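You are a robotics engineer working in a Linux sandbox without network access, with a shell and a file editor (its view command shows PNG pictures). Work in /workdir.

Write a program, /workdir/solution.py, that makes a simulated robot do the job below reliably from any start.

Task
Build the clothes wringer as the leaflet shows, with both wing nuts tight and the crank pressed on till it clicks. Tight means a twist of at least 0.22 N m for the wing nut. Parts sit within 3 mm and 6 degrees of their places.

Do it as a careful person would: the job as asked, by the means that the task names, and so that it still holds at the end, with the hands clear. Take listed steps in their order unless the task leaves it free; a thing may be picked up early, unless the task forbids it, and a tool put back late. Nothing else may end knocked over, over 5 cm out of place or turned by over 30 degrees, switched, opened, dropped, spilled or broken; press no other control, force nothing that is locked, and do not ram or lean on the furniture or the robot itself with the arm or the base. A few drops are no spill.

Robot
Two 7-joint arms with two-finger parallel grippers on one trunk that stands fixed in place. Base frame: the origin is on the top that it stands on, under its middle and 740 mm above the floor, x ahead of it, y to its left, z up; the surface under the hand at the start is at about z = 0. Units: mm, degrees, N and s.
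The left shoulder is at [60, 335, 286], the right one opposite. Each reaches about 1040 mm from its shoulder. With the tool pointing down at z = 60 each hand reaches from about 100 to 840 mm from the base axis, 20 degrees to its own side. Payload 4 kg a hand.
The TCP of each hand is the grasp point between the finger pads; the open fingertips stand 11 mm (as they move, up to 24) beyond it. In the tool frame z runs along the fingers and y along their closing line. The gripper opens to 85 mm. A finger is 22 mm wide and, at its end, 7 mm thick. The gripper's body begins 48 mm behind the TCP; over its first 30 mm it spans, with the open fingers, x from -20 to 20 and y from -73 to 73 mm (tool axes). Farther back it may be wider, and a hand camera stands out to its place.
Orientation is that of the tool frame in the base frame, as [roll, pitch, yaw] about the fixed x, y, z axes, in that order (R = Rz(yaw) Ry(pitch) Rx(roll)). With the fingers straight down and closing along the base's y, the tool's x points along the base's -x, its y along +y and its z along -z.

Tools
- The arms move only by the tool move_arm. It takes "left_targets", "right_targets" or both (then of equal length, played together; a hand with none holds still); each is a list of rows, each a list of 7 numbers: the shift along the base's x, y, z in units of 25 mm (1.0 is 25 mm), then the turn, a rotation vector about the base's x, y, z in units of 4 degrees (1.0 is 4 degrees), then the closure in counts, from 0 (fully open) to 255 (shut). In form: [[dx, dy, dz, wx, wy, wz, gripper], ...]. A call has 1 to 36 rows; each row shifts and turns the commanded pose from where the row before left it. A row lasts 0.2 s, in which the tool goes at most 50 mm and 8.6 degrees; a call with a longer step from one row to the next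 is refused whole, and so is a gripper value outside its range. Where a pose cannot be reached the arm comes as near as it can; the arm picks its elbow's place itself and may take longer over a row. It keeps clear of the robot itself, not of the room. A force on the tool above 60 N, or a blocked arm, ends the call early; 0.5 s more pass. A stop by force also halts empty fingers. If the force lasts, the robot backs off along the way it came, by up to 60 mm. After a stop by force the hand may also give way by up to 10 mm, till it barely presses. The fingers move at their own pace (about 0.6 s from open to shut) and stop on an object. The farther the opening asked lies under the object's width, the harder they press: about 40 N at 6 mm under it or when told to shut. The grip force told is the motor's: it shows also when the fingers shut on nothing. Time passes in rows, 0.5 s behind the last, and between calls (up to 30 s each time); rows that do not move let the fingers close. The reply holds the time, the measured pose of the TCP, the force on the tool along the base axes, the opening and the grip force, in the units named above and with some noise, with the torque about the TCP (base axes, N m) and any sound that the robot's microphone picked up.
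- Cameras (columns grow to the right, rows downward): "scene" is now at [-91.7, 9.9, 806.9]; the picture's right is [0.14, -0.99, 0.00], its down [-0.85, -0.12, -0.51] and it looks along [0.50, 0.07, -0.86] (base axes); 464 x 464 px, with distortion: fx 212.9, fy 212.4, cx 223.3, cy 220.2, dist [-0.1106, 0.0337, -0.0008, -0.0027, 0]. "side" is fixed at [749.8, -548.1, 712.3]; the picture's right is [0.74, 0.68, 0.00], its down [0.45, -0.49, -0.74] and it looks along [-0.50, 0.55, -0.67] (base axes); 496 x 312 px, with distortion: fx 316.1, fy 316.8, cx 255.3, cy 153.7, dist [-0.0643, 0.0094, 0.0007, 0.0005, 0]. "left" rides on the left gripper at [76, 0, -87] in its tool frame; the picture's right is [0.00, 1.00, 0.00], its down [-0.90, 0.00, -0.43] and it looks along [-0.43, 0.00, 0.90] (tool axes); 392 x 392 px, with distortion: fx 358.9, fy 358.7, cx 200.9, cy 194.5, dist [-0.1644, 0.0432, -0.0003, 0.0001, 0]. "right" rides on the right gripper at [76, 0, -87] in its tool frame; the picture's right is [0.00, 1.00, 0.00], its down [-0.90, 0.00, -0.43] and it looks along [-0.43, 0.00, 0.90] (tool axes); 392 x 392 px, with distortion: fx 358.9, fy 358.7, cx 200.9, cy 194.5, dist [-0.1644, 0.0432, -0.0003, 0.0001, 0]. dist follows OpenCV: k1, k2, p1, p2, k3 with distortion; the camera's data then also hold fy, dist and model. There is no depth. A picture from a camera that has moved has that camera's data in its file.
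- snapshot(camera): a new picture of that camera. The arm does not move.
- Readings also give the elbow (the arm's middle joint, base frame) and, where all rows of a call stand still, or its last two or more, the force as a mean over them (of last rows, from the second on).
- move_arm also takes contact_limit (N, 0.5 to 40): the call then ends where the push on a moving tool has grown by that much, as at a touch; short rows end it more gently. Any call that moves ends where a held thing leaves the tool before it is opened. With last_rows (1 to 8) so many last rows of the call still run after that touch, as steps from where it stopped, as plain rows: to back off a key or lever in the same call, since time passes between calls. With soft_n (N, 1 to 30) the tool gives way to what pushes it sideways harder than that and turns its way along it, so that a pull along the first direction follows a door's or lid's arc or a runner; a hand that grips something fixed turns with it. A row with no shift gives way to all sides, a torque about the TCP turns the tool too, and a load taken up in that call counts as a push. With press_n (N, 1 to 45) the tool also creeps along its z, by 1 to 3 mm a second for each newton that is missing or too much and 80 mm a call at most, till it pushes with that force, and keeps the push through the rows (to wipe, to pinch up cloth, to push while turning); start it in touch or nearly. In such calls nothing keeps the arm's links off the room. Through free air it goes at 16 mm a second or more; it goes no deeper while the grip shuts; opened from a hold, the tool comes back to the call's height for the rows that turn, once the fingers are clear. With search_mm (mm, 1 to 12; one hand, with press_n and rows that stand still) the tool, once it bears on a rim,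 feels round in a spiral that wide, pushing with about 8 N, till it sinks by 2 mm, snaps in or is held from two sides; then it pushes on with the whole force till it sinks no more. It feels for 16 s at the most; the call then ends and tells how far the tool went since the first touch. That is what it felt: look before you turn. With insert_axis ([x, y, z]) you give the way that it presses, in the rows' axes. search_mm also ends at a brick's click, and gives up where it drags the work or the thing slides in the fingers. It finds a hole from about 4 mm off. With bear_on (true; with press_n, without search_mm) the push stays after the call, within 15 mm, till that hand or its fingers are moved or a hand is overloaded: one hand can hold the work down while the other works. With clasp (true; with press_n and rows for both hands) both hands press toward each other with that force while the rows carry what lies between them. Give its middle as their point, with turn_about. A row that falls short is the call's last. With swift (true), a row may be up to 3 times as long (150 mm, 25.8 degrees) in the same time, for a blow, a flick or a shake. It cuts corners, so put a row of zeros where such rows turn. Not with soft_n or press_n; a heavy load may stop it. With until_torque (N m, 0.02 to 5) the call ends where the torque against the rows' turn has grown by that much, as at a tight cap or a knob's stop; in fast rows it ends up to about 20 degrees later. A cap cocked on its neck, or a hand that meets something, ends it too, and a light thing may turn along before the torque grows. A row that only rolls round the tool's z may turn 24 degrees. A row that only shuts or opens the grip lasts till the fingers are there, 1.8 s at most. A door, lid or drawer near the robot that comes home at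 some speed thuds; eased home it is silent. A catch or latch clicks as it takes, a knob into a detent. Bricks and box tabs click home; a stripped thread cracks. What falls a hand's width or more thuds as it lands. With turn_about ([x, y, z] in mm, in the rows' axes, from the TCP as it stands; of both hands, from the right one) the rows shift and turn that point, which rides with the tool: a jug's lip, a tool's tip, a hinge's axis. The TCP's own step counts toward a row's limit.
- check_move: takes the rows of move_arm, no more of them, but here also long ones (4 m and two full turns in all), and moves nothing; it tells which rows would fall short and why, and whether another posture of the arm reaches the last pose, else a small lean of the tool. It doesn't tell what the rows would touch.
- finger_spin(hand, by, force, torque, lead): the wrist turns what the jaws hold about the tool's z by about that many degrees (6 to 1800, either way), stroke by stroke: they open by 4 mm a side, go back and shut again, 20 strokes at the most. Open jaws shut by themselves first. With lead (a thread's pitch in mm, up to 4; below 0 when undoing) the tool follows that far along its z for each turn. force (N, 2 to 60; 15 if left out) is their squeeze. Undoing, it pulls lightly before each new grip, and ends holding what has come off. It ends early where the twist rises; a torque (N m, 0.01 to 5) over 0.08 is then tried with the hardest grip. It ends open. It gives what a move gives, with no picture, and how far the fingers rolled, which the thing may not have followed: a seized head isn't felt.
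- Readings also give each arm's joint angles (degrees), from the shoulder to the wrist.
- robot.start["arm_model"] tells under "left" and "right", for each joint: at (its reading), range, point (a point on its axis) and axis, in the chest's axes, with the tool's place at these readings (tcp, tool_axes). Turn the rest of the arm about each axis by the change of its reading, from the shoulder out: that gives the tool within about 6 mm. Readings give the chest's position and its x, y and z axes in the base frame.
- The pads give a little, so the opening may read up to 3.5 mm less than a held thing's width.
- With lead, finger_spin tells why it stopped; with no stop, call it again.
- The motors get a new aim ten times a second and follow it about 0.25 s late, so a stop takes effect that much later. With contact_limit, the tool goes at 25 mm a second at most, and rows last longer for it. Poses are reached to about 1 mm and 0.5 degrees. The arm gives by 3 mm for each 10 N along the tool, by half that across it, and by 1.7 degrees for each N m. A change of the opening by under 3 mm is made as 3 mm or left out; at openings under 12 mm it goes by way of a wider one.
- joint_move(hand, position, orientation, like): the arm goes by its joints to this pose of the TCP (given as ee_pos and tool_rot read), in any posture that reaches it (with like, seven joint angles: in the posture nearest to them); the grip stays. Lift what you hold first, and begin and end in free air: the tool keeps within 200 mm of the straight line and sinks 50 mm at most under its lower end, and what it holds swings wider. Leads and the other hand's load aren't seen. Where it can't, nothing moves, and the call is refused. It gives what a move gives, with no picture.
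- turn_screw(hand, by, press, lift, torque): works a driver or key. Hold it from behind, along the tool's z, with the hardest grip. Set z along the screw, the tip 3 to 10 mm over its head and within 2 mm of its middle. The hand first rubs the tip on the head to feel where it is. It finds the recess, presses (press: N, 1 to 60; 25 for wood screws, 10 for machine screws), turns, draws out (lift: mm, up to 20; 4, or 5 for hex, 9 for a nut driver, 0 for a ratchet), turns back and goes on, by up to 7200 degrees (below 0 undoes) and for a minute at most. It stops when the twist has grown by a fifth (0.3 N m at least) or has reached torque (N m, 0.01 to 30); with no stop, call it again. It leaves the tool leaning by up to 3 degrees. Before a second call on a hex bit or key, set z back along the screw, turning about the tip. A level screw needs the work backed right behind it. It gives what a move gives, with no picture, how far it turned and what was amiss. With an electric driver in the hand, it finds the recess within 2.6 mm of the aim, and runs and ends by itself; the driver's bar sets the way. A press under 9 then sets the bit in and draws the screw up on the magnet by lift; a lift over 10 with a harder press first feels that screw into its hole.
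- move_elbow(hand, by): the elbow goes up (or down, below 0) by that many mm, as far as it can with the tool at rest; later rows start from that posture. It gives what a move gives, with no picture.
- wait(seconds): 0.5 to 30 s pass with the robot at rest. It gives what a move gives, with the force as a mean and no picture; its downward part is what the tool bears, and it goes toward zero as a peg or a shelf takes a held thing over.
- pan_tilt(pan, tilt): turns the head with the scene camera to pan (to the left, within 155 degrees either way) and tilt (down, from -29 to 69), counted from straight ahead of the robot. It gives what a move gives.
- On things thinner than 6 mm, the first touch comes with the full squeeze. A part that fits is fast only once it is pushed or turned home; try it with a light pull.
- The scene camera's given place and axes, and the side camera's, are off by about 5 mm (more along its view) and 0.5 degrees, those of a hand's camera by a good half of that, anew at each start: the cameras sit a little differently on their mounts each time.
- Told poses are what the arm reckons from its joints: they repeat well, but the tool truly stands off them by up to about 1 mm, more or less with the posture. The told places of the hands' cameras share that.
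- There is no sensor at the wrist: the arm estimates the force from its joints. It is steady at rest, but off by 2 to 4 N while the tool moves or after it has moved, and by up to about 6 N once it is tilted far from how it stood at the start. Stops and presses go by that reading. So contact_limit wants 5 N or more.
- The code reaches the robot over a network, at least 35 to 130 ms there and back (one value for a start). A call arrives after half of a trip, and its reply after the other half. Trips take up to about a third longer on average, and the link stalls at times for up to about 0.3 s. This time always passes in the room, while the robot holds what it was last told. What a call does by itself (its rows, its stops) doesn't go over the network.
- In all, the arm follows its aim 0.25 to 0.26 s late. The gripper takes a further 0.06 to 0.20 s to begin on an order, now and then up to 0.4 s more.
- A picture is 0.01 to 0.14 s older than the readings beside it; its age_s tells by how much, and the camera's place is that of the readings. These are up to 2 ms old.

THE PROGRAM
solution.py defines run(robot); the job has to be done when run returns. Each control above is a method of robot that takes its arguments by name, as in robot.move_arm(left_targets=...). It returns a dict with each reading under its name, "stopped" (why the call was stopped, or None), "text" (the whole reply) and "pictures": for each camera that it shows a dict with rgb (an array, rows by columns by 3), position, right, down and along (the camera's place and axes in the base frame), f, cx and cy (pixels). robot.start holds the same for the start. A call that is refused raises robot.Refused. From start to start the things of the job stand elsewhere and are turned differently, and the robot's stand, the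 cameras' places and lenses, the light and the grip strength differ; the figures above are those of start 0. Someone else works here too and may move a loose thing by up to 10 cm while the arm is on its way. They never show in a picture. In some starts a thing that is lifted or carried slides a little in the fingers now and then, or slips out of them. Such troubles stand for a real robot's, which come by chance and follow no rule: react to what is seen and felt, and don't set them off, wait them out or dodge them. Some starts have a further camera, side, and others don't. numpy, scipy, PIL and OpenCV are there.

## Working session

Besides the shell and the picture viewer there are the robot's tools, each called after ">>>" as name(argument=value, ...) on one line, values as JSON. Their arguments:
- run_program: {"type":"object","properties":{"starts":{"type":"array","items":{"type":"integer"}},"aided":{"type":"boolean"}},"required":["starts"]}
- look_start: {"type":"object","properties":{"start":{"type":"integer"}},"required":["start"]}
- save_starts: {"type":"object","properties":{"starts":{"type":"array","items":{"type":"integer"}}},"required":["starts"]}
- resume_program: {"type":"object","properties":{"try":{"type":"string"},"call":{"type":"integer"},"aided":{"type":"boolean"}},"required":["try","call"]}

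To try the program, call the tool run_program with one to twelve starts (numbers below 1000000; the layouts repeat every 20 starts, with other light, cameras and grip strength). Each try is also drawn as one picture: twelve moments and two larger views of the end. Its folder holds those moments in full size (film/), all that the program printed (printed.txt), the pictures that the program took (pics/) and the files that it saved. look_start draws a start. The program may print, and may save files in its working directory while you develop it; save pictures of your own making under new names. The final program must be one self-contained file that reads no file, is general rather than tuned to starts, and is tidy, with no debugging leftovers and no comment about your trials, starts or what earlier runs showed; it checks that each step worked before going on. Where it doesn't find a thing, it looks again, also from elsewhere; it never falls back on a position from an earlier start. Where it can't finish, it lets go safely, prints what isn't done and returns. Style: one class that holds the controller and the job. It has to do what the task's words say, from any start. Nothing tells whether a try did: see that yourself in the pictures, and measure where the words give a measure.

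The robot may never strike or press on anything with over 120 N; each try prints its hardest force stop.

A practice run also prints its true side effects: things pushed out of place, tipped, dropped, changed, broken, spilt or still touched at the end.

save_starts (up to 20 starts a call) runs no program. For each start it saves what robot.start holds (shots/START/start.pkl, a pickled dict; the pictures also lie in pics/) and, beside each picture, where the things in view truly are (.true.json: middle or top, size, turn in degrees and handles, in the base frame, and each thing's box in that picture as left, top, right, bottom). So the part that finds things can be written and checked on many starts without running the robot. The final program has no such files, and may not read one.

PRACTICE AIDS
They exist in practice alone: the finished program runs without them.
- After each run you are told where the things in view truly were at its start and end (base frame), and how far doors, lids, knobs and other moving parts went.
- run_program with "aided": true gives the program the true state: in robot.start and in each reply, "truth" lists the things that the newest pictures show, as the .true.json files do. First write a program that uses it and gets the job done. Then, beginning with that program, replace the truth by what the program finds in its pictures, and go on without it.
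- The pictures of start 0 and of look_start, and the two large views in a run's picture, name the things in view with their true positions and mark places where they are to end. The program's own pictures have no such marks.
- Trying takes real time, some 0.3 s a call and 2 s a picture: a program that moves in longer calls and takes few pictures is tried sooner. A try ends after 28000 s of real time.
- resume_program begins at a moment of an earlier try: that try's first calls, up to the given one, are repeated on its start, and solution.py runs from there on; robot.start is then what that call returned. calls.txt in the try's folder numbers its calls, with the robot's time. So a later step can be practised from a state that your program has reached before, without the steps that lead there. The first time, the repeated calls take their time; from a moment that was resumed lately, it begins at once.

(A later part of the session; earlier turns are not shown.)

```bash
cd /workdir; sed -n 1,400p src/4_ctl.py
```

```text
# ---------------------------------------------------------------- the controller and the job

SURE, LIKELY, FINE = 1.0, 0.55, (5, 4, 3, 2, 2)
SURVEY = [("left", 400), ("left", 200), ("right", -400), ("right", -200), ("right", 0)]
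SURVEY_SHIFTS = [(330, 0), (250, 60), (430, -60), (330, 120), (500, 0)]


def require(condition, trouble):
    if not condition:
        raise RuntimeError(trouble)


def cheapest(options, cost, surcharge, limit=np.inf):
    """The least total under the limit and its option; the surcharge is worked out only where it can matter."""
    best = limit, None
    for price, option in sorted(((cost(option), option) for option in options), key=lambda entry: entry[0]):
        if price < best[0]:
            best = min(best, (price + surcharge(option), option), key=lambda entry: entry[0])
    return best


class Wringer:
    """One hand works at a time, by its own camera, while the other waits at the side."""

    def __init__(self, robot):
        self.robot = robot
        self.state = robot.start
        self.hand = "right"
        self.aim = self.tool()
        self.closure = 0
        self.told = {hand: inv(self.tool(hand)) @ camera_of(robot.start["pictures"][hand]) for hand in SIDE}
        self.mount = dict(self.told)
        self.table, self.latest, self.frames, self.berths = {}, {}, {}, {}
        self.fixtures = list(ROBOT)
        self.todo = list(STEPS)
        self.built, self.loose, self.shunned, self.blanks, self.laid = [], [], [], [], []
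        self.load = None
        self.clicked = False
        self.attempt = 0

    # ------------------------------------------------------------ moving

    def reading(self, name):
        return self.state[f"{self.hand}_{name}"]

    def tool(self, hand=None):
        hand = hand or self.hand
        pose = shift(*self.state[hand + "_ee_pos"])
        pose[:3, :3] = Rotation.from_euler("xyz", self.state[hand + "_tool_rot"], degrees=True).as_matrix()
        return pose

    def follow(self, poses, **options):
        """Runs the tool through the poses; False where something stopped it."""
        for begin in range(0, len(poses), 36):
            way = [self.aim] + poses[begin:begin + 36]
            rows = [[*((b - a)[:3, 3] / 25), *(six_of(b @ inv(a))[3:] / 4), self.closure] for a, b in zip(way, way[1:])]
            self.state = self.robot.move_arm(**{self.hand + "_targets": np.array(rows).tolist()}, **options)
            miss = six_of(inv(way[-1]) @ self.tool())
            tracking = not self.state["stopped"] and norm(miss) < 2
            self.aim = way[-1] @ nudge(miss * (0.3 if tracking else 1))
            self.clicked |= any(sound in self.state["text"].partition("heard")[2] for sound in ("snap", "click"))
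            require(not self.load or self.gripping(), "it slipped out of the fingers")
            if self.state["stopped"]:
                return False
        return True

    def route(self, goal, step):
        """Poses on the straight way, turning the way round that the last joint allows."""
        hand, start = self.hand, self.aim
        guess = easy_yaw(hand, start) - SIDE[hand] * self.reading("joint angles")[6]
        first = guess + wrap(yaw_of(start) - guess)
        last = easy_yaw(hand, goal) + wrap(yaw_of(goal) - easy_yaw(hand, goal))
        if norm(six_of(inv(start) @ goal)[3:]) < 45 and norm((goal - start)[:2, 3]) < 100:
            last = first + wrap(last - first)
        a, b = np.r_[start[:3, 3], first, lean_of(start)], np.r_[goal[:3, 3], last, lean_of(goal)]
        count = int(np.ceil(max(norm((b - a)[:3]) / step, (abs(last - first) + norm((b - a)[4:])) / 8, 1)))
        return [tool_at(v[:3], v[3], v[4:]) for v in np.linspace(a, b, count + 1)[1:]]

    def move(self, goal, step=25.0, **options):
        return self.follow(self.route(goal, step) + [goal], **options)

    def rise(self, z=TRAVEL, step=25.0):
        if self.aim[2, 3] < z - 3:
            self.move(shift(z=z - self.aim[2, 3]) @ self.aim, step)

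    def raise_elbow(self):
        """Brings the elbow up, and undoes any half turn that the shoulder's joints have taken against each other."""
        hand = self.hand
        self.state = self.robot.move_elbow(hand=hand, by=300)
        joints = self.reading("joint angles")
        if abs(joints[0]) > 110 or abs(joints[2]) > 70:
            swing = -SIDE[hand] * heading(wrist_from_shoulder(hand, self.aim))
            roll = -SIDE[hand] * wrap(yaw_of(self.aim) - easy_yaw(hand, self.aim))
            with suppress(self.robot.Refused):
                self.state = self.robot.joint_move(hand=hand, position=self.reading("ee_pos"),
                                                   orientation=self.reading("tool_rot"), like=[swing, 10, 0, 90, 0, 80, roll])
        self.aim = self.tool()

    def aloft(self, goal):
        """A pose above the goal and above everything, with as much of the goal's lean as the arm manages there."""
        point = [*goal[:2, 3], max(TRAVEL, goal[2, 3])]
        poses = [tool_at(point, yaw_of(goal), share * lean_of(goal)) for share in (1, 0.75, 0.5, 0.25)]
        return min(poses, key=lambda pose: max(strain(self.hand, pose), 0.9))

    def travel(self, goal):
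        """Up, across above everything, and down to the goal; straight there where that is short and clear.
        A held part stays low as far as the way is clear."""
        def clear(pose):
            return self.room(pose, self.reading("opening")) > 18 and strain(self.hand, pose) < 0.9

        straight = self.route(goal, 25)
        if self.load and self.aim[2, 3] < 150:
            self.follow(list(takewhile(clear, self.route(shift(z=self.aim[2, 3] - goal[2, 3]) @ goal, 20))))
        elif not self.load and len(straight) < 10 and 90 < min(self.aim[2, 3], goal[2, 3]) < 285 and all(map(clear, straight)):
            if self.move(goal) and norm(six_of(inv(goal) @ self.aim)) < 5:
                return
        above = self.aloft(goal)
        for tolerance in (5, 5, 30):
            self.rise(above[2, 3])
            self.move(above, 25 if self.load else 35)
            self.raise_elbow()
            if norm(six_of(inv(above) @ self.aim)) < tolerance:
                self.move(goal)
                break
        require(norm(six_of(inv(goal) @ self.aim)) < 5, "the arm did not get there")

    def grip(self, opening):
        self.closure = int(np.clip(round(255 * (1 - opening / 85)), 0, 255))
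        self.follow([self.aim] * 3)

    def gripping(self):
        return self.reading("grip_force") > 8

    def park(self):
        self.travel(tool_at([300, 520 * SIDE[self.hand], 360], 90 * SIDE[self.hand]))

    def use(self, hand):
        if hand != self.hand:
            self.park()
            self.hand, self.closure = hand, 0
            self.aim = self.tool()

    # ------------------------------------------------------------ looking

    def look(self):
        picture = self.robot.snapshot(camera=self.hand)["pictures"][self.hand]
        table = self.table.setdefault(self.hand, tint(np.median(picture["rgb"], axis=(0, 1))))
        tool = camera_of(picture) @ inv(self.told[self.hand])
        self.latest[self.hand] = make_view(picture, tool, self.mount[self.hand], self.reading("opening"), table)
        return self.latest[self.hand]

    def observe(self, part, pose):
        """Three pictures of a part at about this pose: from above and aslant from two sides."""
        middle, others = apply(pose, part.core.mean(0)), self.assembly() + self.fixtures
        points = apply(pose, part.point[::len(part.point) // 80])
        axes = (turn(Z, 25 * self.attempt) @ level(pose))[:3, :3]

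        def cost(tool):
            return strain(self.hand, tool) + tool[2, 3] / 300 + norm(six_of(inv(self.aim) @ tool)[3:]) / 250

        def flaws(tool):
            view = SimpleNamespace(**{**vars(self.latest[self.hand]), "camera": tool @ self.mount[self.hand],
                                      "blockers": [(finger_shape(85), tool)]})
            return 3 * (self.room(tool, 85) < 20) + 4 * (1 - in_sight(view, points, others).mean())

        views = []
        for slants in ([0 * X], [24 * X, -24 * X], [24 * Y, -24 * Y]):
            tools = [shift(*middle) @ turn(axes @ slant) @ overhead((160 + 1.5 * part.radius + extra) * Z, yaw)
                     for slant, extra, yaw in product(slants, (0, 70, 140), range(0, 360, 30))]
            self.travel(cheapest(tools, cost, flaws)[1])
            views.append(self.look())
        return views

    def survey(self, x, y):
        """Pictures of the whole table from above, by hand."""
        views = {hand: [] for hand in SIDE}
        for hand, side in sorted(SURVEY, key=lambda spot: spot[0] != self.hand):
            self.use(hand)
            self.travel(overhead([x, side + y * SIDE[hand], 440], 90 * SIDE[hand]))
            views[hand].append(self.look())
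        return views

    def calibrate(self, frame):
        """Finds the camera's true place on the hand, and the frame's pose as this hand sees it, from three sides."""
        views = []
        for yaw in 90 * SIDE[self.hand] * np.array([1, 2, 3]):
            self.travel(tool_at([*(frame[:2, 3] - 45 * turn(Z, yaw)[:2, 0]), 300], yaw))
            views.append(self.look())
        pads = make_shape(pad_solids(85.2))
        bare = [SimpleNamespace(**{**vars(view), "blockers": []}) for view in views]

        def unpack(numbers):
            return self.told[self.hand] @ nudge(numbers[3:]), about(frame, [*numbers[:2], 0, 0, 0, numbers[2]])

        def scene(numbers):
            mount, pose = unpack(numbers)
            return ([(view, view.tool @ mount, FRAME, pose, self.assembly(pose)[1:]) for view in views]
                    + [(view, view.tool @ mount, pads, view.tool, ()) for view in bare])

        found = fit(scene, [6, 6, 3, 2, 2.5, 3.5, 0.2, 0.2, 0.2], reaches=(20, 16, 12, 8, 6, 4, 3, 2, 2))
        log('calibrate', found, [round(agreement(v, s, p, o), 2) for v, _, s, p, o in scene(found)], six_of(unpack(found)[1]))  #DEV
        require(min(agreement(view, FRAME, pose, others) for view, _, _, pose, others in scene(found)[:3]) > 0.35,
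                "the frame is not where it seemed to be")
        self.mount[self.hand], self.frames[self.hand] = unpack(found)

    def find_frame(self, views):
        """Finds the frame unless it still stands where it was, with the same end marked as the crank's."""
        old = self.frames.get("left")
        if len(self.frames) == 2 and max(agreement(v, FRAME, old, self.assembly(old)[1:]) for v in views) > 0.5:
            return
        sightings = [sighting for view in views for sighting in search(view, "frame", self.fixtures, FLOORS[0])]
        require(sightings, "the frame is not to be seen")
        frame = level(max(sightings, key=lambda sighting: sighting.score).pose)
        frame[2, 3] = 0
        if old is not None and frame[:3, 0] @ old[:3, 0] < 0:
            frame = frame @ HALF_TURN
        for hand in sorted(SIDE, key=lambda hand: hand != self.hand):
            self.use(hand)
            self.calibrate(frame)

    def look_round(self):
        """Finds the frame and all the parts that are still to be fitted; each attempt looks from other places.
        Clear sightings count first, then what was seen before, then mere likenesses at any height."""
        views = self.survey(*SURVEY_SHIFTS[max(self.attempt - 1, 0) % len(SURVEY_SHIFTS)])
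        everything = views["left"] + views["right"]
        self.fixtures = ROBOT + (find_leaflet(everything) or self.fixtures[len(ROBOT):])
        self.find_frame(everything)
        for hand in SIDE:
            for view in views[hand]:
                view.camera = view.tool @ self.mount[hand]
        wanted, earlier, self.loose = [step.name for step in self.todo], self.loose, []

        def sightings(floors, least):
            found = [thing for name, view, floor in product(set(wanted), everything, floors)
                     for thing in search(view, name, self.assembly() + self.fixtures, floor)
                     if thing.score > least and floor in self.floors_at(thing.middle)]
            return sorted(found, key=lambda thing: 0.2 * self.on_frame(thing.middle) - thing.score + 0.3 * sum(
                name == thing.name and norm(middle - thing.middle) < 30 for name, middle in self.blanks))

        def admit(things):
            for new in things:
                if new.name in wanted and all(norm(new.middle - old.middle) > 18 and (
                        new.name != old.name or gap(new.part, new.pose, old.part, old.pose) > -4) for old in self.loose):
                    wanted.remove(new.name)
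                    self.loose.append(new)
                    self.berths.setdefault(new.name, shift(*new.pose[:2, 3], LEVELS[1]) @ turn(Z, heading(new.pose[:3, 0])))
                    log('found', new.name, new.pose[:3, 3], round(heading(new.pose[:3, 0])), new.pose[2, :3], round(getattr(new, 'score', 0), 2))  #DEV

        admit(thing for thing in sightings(FLOORS[:1], SURE) if not self.on_frame(thing.middle))
        log('unsure', wanted, [(t['name'], t['centre'], t['yaw'], t['tilt']) for t in self.robot.seen.values() if t['name'].replace('wringer ', '') in wanted])  #DEV
        admit(earlier)
        admit(sightings(FLOORS, LIKELY))
        for v in everything: overlay(v, [(t.part, t.pose) for t in self.loose], f'o{self.robot.n:03d}_survey{[id(e) for e in everything].index(id(v))}')  #DEV

    def on_frame(self, point, margin=0):
        return all(abs(apply(inv(self.frames[self.hand]), point)[:2]) < np.add((122, 55), margin))

    def floors_at(self, point):
        """The heights at which a loose part may lie there."""
        return FLOORS if self.on_frame(point, 25) else FLOORS[:2]

    def inspect(self, thing):
        """The loose part as near pictures show it; it takes the place of what was known of it."""
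        self.use("left" if thing.middle[1] > 0 else "right")
        views = self.observe(thing.part, thing.pose)
        self.forget(thing)
        others = self.assembly() + self.fixtures
        found = locate(views, thing.name, others, self.floors_at(thing.middle), thing.middle)
        log('inspect', thing.name, *((found.pose[:3, 3], round(heading(found.pose[:3, 0])), found.pose[2, :3], found.odd, found.shown, truly(self, thing.name, found.pose)) if found else ['NONE', truly(self, thing.name, thing.pose)]))  #DEV
        overlays(views, thing.name, (found or thing).pose, 'inspect', thing.middle)  #DEV
        if not found:
            self.blanks.append((thing.name, thing.middle))
            raise RuntimeError("it is not where it seemed to be")
        return self.note(found)

    def note(self, thing):
        """Enters a loose part, in place of any of its kind that was thought to lie there."""
        self.loose = [thing] + [old for old in self.loose if old.name != thing.name
                                or norm(old.middle - thing.middle) > thing.part.radius]
        return thing

    def forget(self, thing):
        self.loose = [other for other in self.loose if other is not thing]

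    def assembly(self, frame=None):
        frame = self.frames[self.hand] if frame is None else frame
        return [(FRAME, frame)] + [(part, frame @ place) for part, place in self.built]

    # ------------------------------------------------------------ choosing a hand and a hold

    def room(self, tool, opening, skip=None):
        """How far the hand and its load would be from the things around them."""
        things = self.assembly() + self.fixtures + [(t.part, t.pose) for t in self.loose if t is not skip]
        own = [(hand_shape(round(opening)), tool)] + ([(self.load.part, tool @ self.load.held)] if self.load else [])
        return min(gap(*mine, *thing) for mine, thing in product(own, things))

    def plan(self, things, holds, places, lifts, limit, steepest):
        """The easiest way to take one of the things to one of the places, which are (cost, pose in the frame)."""
        @cache
        def taking(i, h):
            tool, width = things[i].pose @ holds[h].tool, holds[h].width + 11
            return 3 * np.exp(-min(self.room(backed(tool, up), width, things[i]) + up / 20 for up in (0, 30, 70)) / 2)

        @cache
        def putting(p, h):
            for lift in lifts:
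                room = self.room(self.frames[self.hand] @ shift(z=lift) @ places[p][1] @ holds[h].tool,
                                 holds[h].width + 3, things[0])
                if room > 3:
                    break
            return 3 * np.exp(-room / 2) + (lift - lifts[0]) / 60, lift

        def surcharge(option):
            _, _, h, i, p = option
            return taking(i, h) + putting(p, h)[0] + limit * (putting(p, h)[0] > 3.5)

        options = []
        for hand, (h, hold), (i, thing) in product(SIDE, enumerate(holds), enumerate(things)):
            tool = thing.pose @ hold.tool
            cost = hold.cost + effort(hand, tool) + 0.05 * (hand != self.hand)
            if cost < limit and norm(lean_of(tool)) < steepest and taking(i, h) < 3:
                cost += 0.7 * sum(norm(six_of(inv(tool) @ failed)) < 15 for failed in self.shunned)
                options += [(cost + price + effort(hand, self.frames[hand] @ place @ hold.tool), hand, h, i, p)
                            for p, (price, place) in enumerate(places)]
        cost, option = cheapest(options, lambda option: option[0], surcharge, limit)
        if not option:
            log('plan', things[0].name, 'None', len(options))  #DEV
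            return None
        _, hand, h, i, p = option
        log('plan', things[0].name, round(cost, 2), hand, round(taking(i, h), 2), putting(p, h), places[p][0], 'lean', lean_of(things[i].pose @ holds[h].tool), lean_of(self.frames[hand] @ places[p][1] @ holds[h].tool), 'w', holds[h].width, round(yaw_of(things[i].pose @ holds[h].tool)), round(yaw_of(self.frames[hand] @ places[p][1] @ holds[h].tool)))  #DEV
        return SimpleNamespace(cost=cost, hand=hand, hold=holds[h], thing=things[i], place=places[p][1], lift=putting(p, h)[1])

    def plan_step(self, step, things, end=shift()):
        return self.plan(things, step.holds, [(0, end @ step.seat @ way) for way in step.turns], step.lifts, 3.3, 55)

    def plan_laying_out(self, thing):
        places = self.open_places(thing.name, thing)
        return (self.plan([thing], firm_holds(thing.name), places, [8], 8, 70)
                or self.plan([thing], rough_holds(thing), places, [8], 10, 70))

    def open_places(self, name, skip=None):
        """Where a part can be put down, as (cost, pose in the frame): a nut on the top bar, another small part
        where a large flat one lay, a large one where it lay itself. Turns that were used before cost more."""
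        part, frame = PARTS[name], self.frames[self.hand]
        if part is NUT:
            spots = [shift(z=NUT_SEAT)]
        elif part.radius < 60:
            spots = [inv(frame) @ self.berths[flat] @ shift(x) for flat in ("drip pan", "top bar") for x in (-30, 30)]
        else:
            spots = [inv(frame) @ self.berths[name]]
        places = [(cost + (part.radius > 60 and yaw % 180 > 0), spot @ turn(Z, yaw) @ lie)
                  for spot, yaw, (cost, lie) in product(spots, range(0, 360, 30), HANDLING[name][1])]
        return [(cost + 1.5 * sum(abs(np.diag(inv(old) @ place)[:3]).min() > 0.9 for old in self.laid), place)
                for cost, place in places if all(gap(part, frame @ place, t.part, t.pose) > 4 for t in self.loose if t is not skip)]

    def choose_crank_end(self):
        """Turns the frame's coordinates so that x points to the end at which the crank is easier to press on."""
        missing = {step.name for step in STEPS} - set(self.berths)
        require(not missing, "not to be seen: " + ", ".join(sorted(missing)))
        cranks = [thing for thing in self.loose if thing.part is CRANK]
        kept, turned = (self.plan_step(STEPS[-1], cranks, end) for end in (shift(), HALF_TURN))
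        if turned and (not kept or turned.cost < kept.cost):
            self.frames = {hand: frame @ HALF_TURN for hand, frame in self.frames.items()}

    # ------------------------------------------------------------ taking and putting

    def see_loose(self, thing, views, **options):
        """Renews the pose of a loose part that the fingers are about to take."""
        others = self.assembly() + [(t.part, t.pose) for t in self.loose if t is not thing]
        before = thing.pose  #DEV
        fits = relocate(views, thing, others, **options)
        log('near', thing.pose[:3, 3] - before[:3, 3], thing.pose[:3, 3], np.degrees(np.arcsin(thing.pose[2, :3].clip(-1, 1))), round(fits, 2), truly(self, thing.name, thing.pose))  #DEV
        overlay(views[-1], [(thing.part, thing.pose)], f'o{self.robot.n:03d}_near')  #DEV
        if fits < 0.33:
            self.forget(thing)
            raise RuntimeError("it is no longer where it was")

    def approach(self, thing, hold):
        """Brings the open fingers just above the part, which is looked at from two places on the way."""
        def merit(pose):
            sight = apply(inv(pose @ self.mount[self.hand]), thing.middle)
            return (min(self.room(pose, self.reading("opening"), thing), 12) - 12 * (strain(self.hand, pose) > 1)
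                    - 8 * (max(abs(sight[:2])) > 0.4 * sight[2]))

        tool = settled(thing) @ hold.tool
        above, axes = backed(tool, 55 + 0.6 * thing.part.radius), level(tool)[:3, :2]
        asides = [(-45, 0), (-30, 0), (-15, 0), (0, 0), (30, 35), (30, -35), (30, 0), (55, 0)]
        if min(self.room(backed(tool, up), 85, thing) for up in (55, 100, 150)) < 8:
            self.grip(hold.width + 11)
        self.travel(max((shift(*axes @ aside) @ above for aside in asides), key=merit))
        first = self.look()
        self.see_loose(thing, [first])
        self.move(backed(settled(thing) @ hold.tool, 55))
        self.grip(hold.width + 11)
        self.move(backed(settled(thing) @ hold.tool, 30))
        sight = (first.camera - thing.pose)[:3, 3]
        self.see_loose(thing, [first, self.look()], moves=[sight * z / sight[2] for z in (0, -4, 4)], sink=3)
```

```bash
cd /workdir; sed -n 400,740p src/4_ctl.py
```

```text
    def take(self, plan):
        """Grips the part as planned, and notes how it sits in the hand before it is lifted."""
        require(plan, "no hand can get at it")
        self.use(plan.hand)
        thing, hold, part = plan.thing, plan.hold, plan.thing.part
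        self.shunned.append(thing.pose @ hold.tool)
        self.approach(thing, hold)
        goal = settled(thing) @ hold.tool
        self.move(goal, 2.5, contact_limit=8)
        require(norm((self.tool() - goal)[:3, 3]) < 4, "the fingers met something")
        self.grip(hold.width - hold.squeeze)
        narrower = hold.width - self.reading("opening")
        require(self.gripping() and -4 < narrower < max(hold.squeeze - 4, 4), "the fingers missed it")
        self.forget(thing)
        view, tilt = self.look(), tilt_slack(thing)
        others = self.assembly() + [(t.part, t.pose) for t in self.loose]
        pads = shift(*apply(goal, tip_reach(hold.width) * Z))
        poses = [refine([view], part, pads @ turn(Z, angle) @ inv(pads) @ thing.pose, [2, 2, 0.05, tilt, tilt, 3], others,
                        (10, 8, 6, 4, 3, 2, 2)) for angle in (range(-60, 61, 8) if narrower > 4 else [0])]
        pose = max(poses, key=lambda pose: agreement(view, part, pose, others))
        held = inv(view.tool) @ pose
        self.load = SimpleNamespace(name=thing.name, part=part, held=held, seen=in_hand(view, part, held))
        log('held', six_of(held @ hold.tool), 'seen', six_of(self.load.seen @ hold.tool), round(agreement(view, part, pose, others), 2), round(agreement(view, part, view.tool @ self.load.seen), 2), truly(self, thing.name, pose))  #DEV
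        overlay(view, [(part, pose)], f'o{self.robot.n:03d}_held')  #DEV
        self.rise(self.aim[2, 3] + 24, 6)
        self.rise(self.aim[2, 3] + 30, 15)

    def watch_load(self):
        """A picture, after which the held part's pose takes in any sliding."""
        load, view, others = self.load, self.look(), self.assembly()
        seen = in_hand(view, load.part, load.seen, others)
        slid = norm(apply(seen, load.part.corners) - apply(load.seen, load.part.corners)).mean()
        before, after = (agreement(view, load.part, view.tool @ held, others) for held in (load.seen, seen))
        if slid > 1.2 and after > before + 0.13:
            held = seen @ inv(load.seen) @ load.held
            harmless = six_of(inv(load.held) @ held)[3] if load.part is CRANK else 0
            load.held, load.seen = held @ turn(X, -harmless), seen
        log('watch', 'SLID' * (load.seen is seen), round(slid, 2), round(before, 2), round(after, 2), truly(self, None, view.tool @ load.held))  #DEV
        view.blockers.append((load.part, view.tool @ load.seen))
        return view

    def let_go(self):
        """Opens the fingers a little, draws back any finger that is under the part, rises and opens them fully."""
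        underneath, self.load = self.load and abs(self.aim[2, 1]) > 0.55, None
        self.grip(self.reading("opening") + 11)
        if underneath:
            self.move(shift(z=3) @ self.aim, 1.5)
            self.move(shift(*-20 * self.aim[:2, 2], 1) @ self.aim, 2)
        self.move(shift(z=25) @ self.aim if underneath else backed(self.aim, 25), 5)
        self.rise(260)
        self.grip(85)

    def put_aside(self):
        """Lowers the held part onto an open place, as near upright as the hold allows, and lets go."""
        load, frame = self.load, self.frames[self.hand]

        def tool(place, lift=0):
            return shift(z=lift) @ frame @ place @ inv(load.held)

        def crowding(option):
            return 3 * np.exp(-self.room(tool(option[1], 8), self.reading("opening") + 11) / 2)

        places = self.open_places(load.name)
        require(places, "there is no room to put it down")
        _, (_, place) = cheapest(places, lambda option: option[0] + effort(self.hand, tool(option[1])), crowding)
        log('aside', six_of(frame @ place), lean_of(tool(place)))  #DEV
        self.travel(tool(place, 30))
        self.watch_load()
        self.move(tool(place, 8), 4, contact_limit=8)
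        self.move(tool(place, -4), 1, contact_limit=6)
        self.let_go()
        self.laid.append(shift(*-place[:3, 3]) @ place)
        return self.note(make_thing(load.name, frame @ place))

    def aim_at(self, step, views):
        """The frame's pose, as the pictures show it around the step's seat."""
        others = self.assembly()[1:]
        frame = refine(views, FRAME, self.frames[self.hand], [0.8, 0.8, 0.5, 0.03, 0.03, 0.15], others, FINE)
        log('frame', six_of(inv(self.frames[self.hand]) @ frame), [round(agreement(v, FRAME, frame, others), 2) for v in views])  #DEV
        require(agreement(views[0], FRAME, frame, others) > 0.3, "the frame has moved")
        if step.guide:
            shape, place = step.guide
            frame = refine(views, shape, frame @ place, [0.8, 0.8, 0.3, 0.01, 0.01, 0.01], (), FINE) @ inv(place)
            log('guide', six_of(inv(self.frames[self.hand]) @ frame))  #DEV
        overlay(views[-1], [views[-1].blockers[-1], (step.guide[0], frame @ step.guide[1]) if step.guide else (FRAME, frame)], f'o{self.robot.n:03d}_aim', others * (not step.guide))  #DEV
        return frame

    def insert(self, step, plan):
        """Brings the held part to its seat; where it meets an edge, draws back and tries a little to one side."""
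        frame = self.frames[self.hand]
        across = np.array([Y, Z] if step.axis is X else [X, Y])

        def goal(distance, poke=(0, 0)):
            return frame @ shift(*(distance * step.axis + poke @ across)) @ plan.place @ inv(self.load.held)

        def still_to_go():
            return (inv(frame) @ self.tool() @ self.load.held - plan.place)[:3, 3] @ step.axis

        distance = step.catch + 10
        start = goal(distance)
        lookout = min((shift(*side * frame[:2, 1], max(z - start[2, 3], 0)) @ start
                       for z in (TRAVEL, 250, 210) for side in (70, -70)),
                      key=lambda pose: strain(self.hand, pose) + 3 * (self.room(pose, 85) < 20) - pose[2, 3] / 80)
        self.travel(lookout)
        first = self.watch_load()
        frame = self.aim_at(step, [first])
        self.move(shift(z=(lookout - start)[2, 3]) @ goal(distance))
        if not self.move(goal(distance), 5, contact_limit=9):
            require(step.axis is Z, "something is in the way")
            distance = still_to_go() + 10
            self.move(goal(distance), 2)
        deepest, pokes, self.clicked = np.inf, [np.zeros(2)], False
        while pokes:
            poke = pokes.pop(0)
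            frame = self.aim_at(step, [first, self.watch_load()])
            self.move(goal(distance - 4, poke), 2)
            self.move(goal(plan.lift or -3, poke), 1.3, contact_limit=9)
            left = still_to_go()
            log('POKE', step.name, poke, round(left - plan.lift, 2))  #DEV
            if left < plan.lift + min(step.catch / 2, 5.5) or self.clicked and step.part is CRANK:
                return
            if left < deepest - 4:
                deepest, pokes = left, list(poke + POKES)
            distance = max(deepest + 10, left + 6)
            self.move(goal(distance, poke), 2)
        self.move(goal(max(distance, step.catch + 7)), 3)
        raise RuntimeError("it does not go in")

    def see_at_seat(self, step, views):
        """The part's pose if the pictures show it at or near its seat, and how far from the seat that is."""
        frame, others = self.frames[self.hand], self.assembly()
        if len(views) > 1:
            frame = refine(views, FRAME, frame, [0.8, 0.8, 0.5, 0.03, 0.03, 0.15], others[1:], FINE)
        seats = np.array([frame @ step.seat @ way for way in step.ways])
        pose = best_pose(views, step.part, seats, step.play, others)
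        shown, off = evidence(views, step.part, pose, others)[:2], norm((pose - seats)[:, :3, 3]).min()
        log('SEATED', step.name, len(views), all(shown > step.proof), round(off, 1), six_of(inv(frame @ step.seat) @ pose), shown, truly(self, step.name, pose))  #DEV
        overlays(views, step.name, pose, 'seated', (frame @ step.seat)[:3, 3])  #DEV
        return (pose if all(shown > step.proof) else None), off

    def see_seated(self, step, trouble):
        """The pose of a fitted part, from where the hand is."""
        pose, off = self.see_at_seat(step, [self.look()])
        require(pose is not None and off < 5, trouble)
        return pose

    def seated(self, step):
        """Whether the part is seen in its seat; one that is only near it counts as loose."""
        pose, off = self.see_at_seat(step, self.observe(step.part, self.frames[self.hand] @ step.seat))
        if pose is None:
            return False
        thing = self.note(make_thing(step.name, pose, odd=True))
        if off < (2.4 if step.play is LENGTHWISE else 4):
            self.forget(thing)
            return True
        return False

    # ------------------------------------------------------------ the wing nuts and the crank

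    def twist(self):
        """The torque against turning clockwise, as the resting arm reads it."""
        self.follow([self.aim] * 2)
        return self.reading("torque")[2]

    def roll(self, angle, pace, **options):
        """Turns the tool clockwise about the vertical."""
        angles = np.linspace(0, angle, 1 + int(np.ceil(abs(angle) / pace)))[1:]
        return self.follow([about(self.aim, np.array([0, 0, 0, 0, 0, -a])) for a in angles], **options)

    def spare_roll(self):
        """How far the wrist can comfortably go on turning clockwise."""
        return 90 + wrap(yaw_of(self.aim) - easy_yaw(self.hand, self.aim))

    def wind(self, push):
        """Turns the nut between the pads till the wrist ends, or its wings push the pads apart with that force."""
        for _ in range(8):
            if self.spare_roll() < 5:
                break
            free = self.roll(self.spare_roll(), 10, until_torque=0.35)
            for count in range(16):
                if self.reading("grip_force") > push and not self.state["stopped"]:
                    return True
                if self.reading("grip_force") < 3 and (free or count > 2):
                    break
                self.roll(3, 1.5)
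        return False

    def tighten(self, step):
        """Screws the nut down by half turns, with the fingers as a fork round its body, till it is well tight."""
        stud = apply(self.frames[self.hand], step.seat[:3, 3])
        easy = easy_yaw(self.hand, tool_at(stud, 0))
        self.travel(tool_at(stud + 70 * Z, easy))
        nut = self.see_seated(step, "it is not on its stud")
        goal = tool_at([*nut[:2, 3], NUT_SEAT + 5 + tip_reach(NUT_FORK)], easy + 10 + wrap(heading(nut[:3, 0]) - easy - 10, 180))
        self.grip(52)
        self.move(shift(z=35) @ goal)
        self.move(goal, 2.5, contact_limit=9)
        require(norm((self.tool() - goal)[:3, 3]) < 3, "the fingers met something")
        push = 14
        for _ in range(20):
            self.grip(NUT_FORK)
            require(self.reading("opening") < NUT_FORK + 5, "the fingers are on its wings")
            if self.wind(push):
                loaded = self.twist()
                self.grip(52)
                log('TWIST', push, loaded, self.twist())  #DEV
                if loaded - self.twist() > 0.33:
                    return self.let_go()
                push = min(push + 3, 22)
            else:
                self.grip(52)
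            self.roll(-190 if self.spare_roll() < 30 else -10, 12)
        raise RuntimeError("it does not get tight")

    def press_crank(self):
        """Pushes the held crank along the roller, ever harder, till it clicks; takes it off again if it does not."""
        out, start = self.frames[self.hand][:3, 0], self.aim
        for depth in range(4, 40, 4):
            if self.clicked or not self.follow([shift(*(back - depth) * out) @ start for back in (3, 2, 1, 0, 0, 0)]):
                break
            self.aim = shift(*-depth * out) @ start
        self.move(self.tool() if self.clicked else shift(*30 * out) @ start, 3)
        require(self.clicked, "it does not click")

    def hang_crank(self, step):
        """Turns the crank till it hangs down, with the roller drawn back to the middle. Its hub has eight flats
        to the touch, so the pads are set on a pair of them where they can."""
        seat, width = self.frames[self.hand] @ step.seat, HUB_HOLD.width

        def tool(roll, out=0.0, aside=0.0):
            return seat @ shift(out, aside) @ turn(X, roll) @ HUB_HOLD.tool

        def cost(roll):
            return strain(self.hand, tool(roll)) + 3 * (self.room(tool(roll), width + 12) < 3) + (roll / 80) ** 2

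        if not self.load:
            self.travel(shift(z=40) @ tool(min(range(-40, 41, 8), key=cost), 10))
        self.load = None
        self.grip(width + 12)
        for _ in range(8):
            crank = self.see_seated(step, "it is not on the roller")
            out, aside, _, rolled = six_of(inv(seat) @ crank)[:4]
            if abs(rolled) < 3 and abs(out) < 1.5:
                self.move(self.aim @ shift(z=-30), 5)
                return self.let_go()
            by = np.clip(-rolled, -32, 32)
            start = rolled + min(np.arange(-90, 91, 7.5), key=lambda off: cost(rolled + off) + cost(rolled + off + by)
                                 + (wrap(off - 22.5, 45) / 12) ** 2)
            require(self.move(tool(start, out, aside), 3, contact_limit=10), "the fingers met something")
            self.grip(width - HUB_HOLD.squeeze)
            self.follow([tool(start + by * share, out * (1 - share), aside) for share in np.minimum(np.arange(1, 12) / 9, 1)])
            self.grip(width + 12)
        raise RuntimeError("it does not turn down")

    # ------------------------------------------------------------ the job

    def prepare(self):
        if not self.attempt:
            self.use("left")
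            self.look_round()
        self.choose_crank_end()

    def fetch(self, step):
        """Takes the step's part in a hold that it can be fitted with, laying it out afresh where it lies awkwardly."""
        things = [thing for thing in self.loose if thing.name == step.name]
        require(things, "it is not to be seen")
        plan = self.plan_step(step, things) if len(things) > 1 else None
        thing = plan.thing if plan else things[0]
        for _ in range(4):
            thing = self.inspect(thing)
            plan = self.plan_step(step, [thing])
            if plan:
                self.take(plan)
                return plan
            self.take(self.plan_laying_out(thing))
            thing = self.put_aside()
        raise RuntimeError("it does not lie so that it can be fitted")

    def fit_part(self, step):
        if self.attempt and self.seated(step):
            return
        self.insert(step, self.fetch(step))
        if step.part is CRANK:
            return self.press_crank()
        self.let_go()
        require(self.seated(step), "it does not sit in its place")

    def recover(self):
        """Puts down what the hand holds, and brings the hand up clear."""
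        if self.load and self.gripping():
            self.put_aside()
        else:
            self.let_go()

    def persist(self, name, action, *arguments):
        """Does something; where that fails, looks round and has another go, with the same hand to begin."""
        for self.attempt in range(8):
            try:
                if self.attempt:
                    hand = self.hand
                    self.recover()
                    self.look_round()
                    self.use(hand)
                return action(*arguments)
            except (RuntimeError, self.robot.Refused) as trouble:
                print(f"{name}: {trouble}")
                log('TROUBLE', name, trouble)  #DEV
        raise RuntimeError(name)

    def do_step(self, step):
        self.persist(step.name, self.fit_part, step)
        if step.part is NUT:
            keep(self, 'nut on')  #DEV
            self.persist(step.name, self.tighten, step)
        if step.part is CRANK:
            self.persist(step.name, self.hang_crank, step)
        self.built.append((step.part, step.seat))
        self.shunned, self.blanks, self.laid = [], [], []

    def build(self):
        try:
            if not self.frames:  #DEV0
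                self.persist("looking round", self.prepare)
            while self.todo:
                keep(self, self.todo[0].name)  #DEV
                self.do_step(self.todo[0])
                self.todo.pop(0)
            print("The wringer is built.")
        except RuntimeError:
            print("Not done:", ", ".join(step.name for step in self.todo))
            for way_out in (self.recover, self.let_go):
                with suppress(RuntimeError, self.robot.Refused):
                    way_out()
        with suppress(RuntimeError, self.robot.Refused):
            self.park()


def run(robot):
    return dev_run(robot)  #DEV
    Wringer(robot).build()
```

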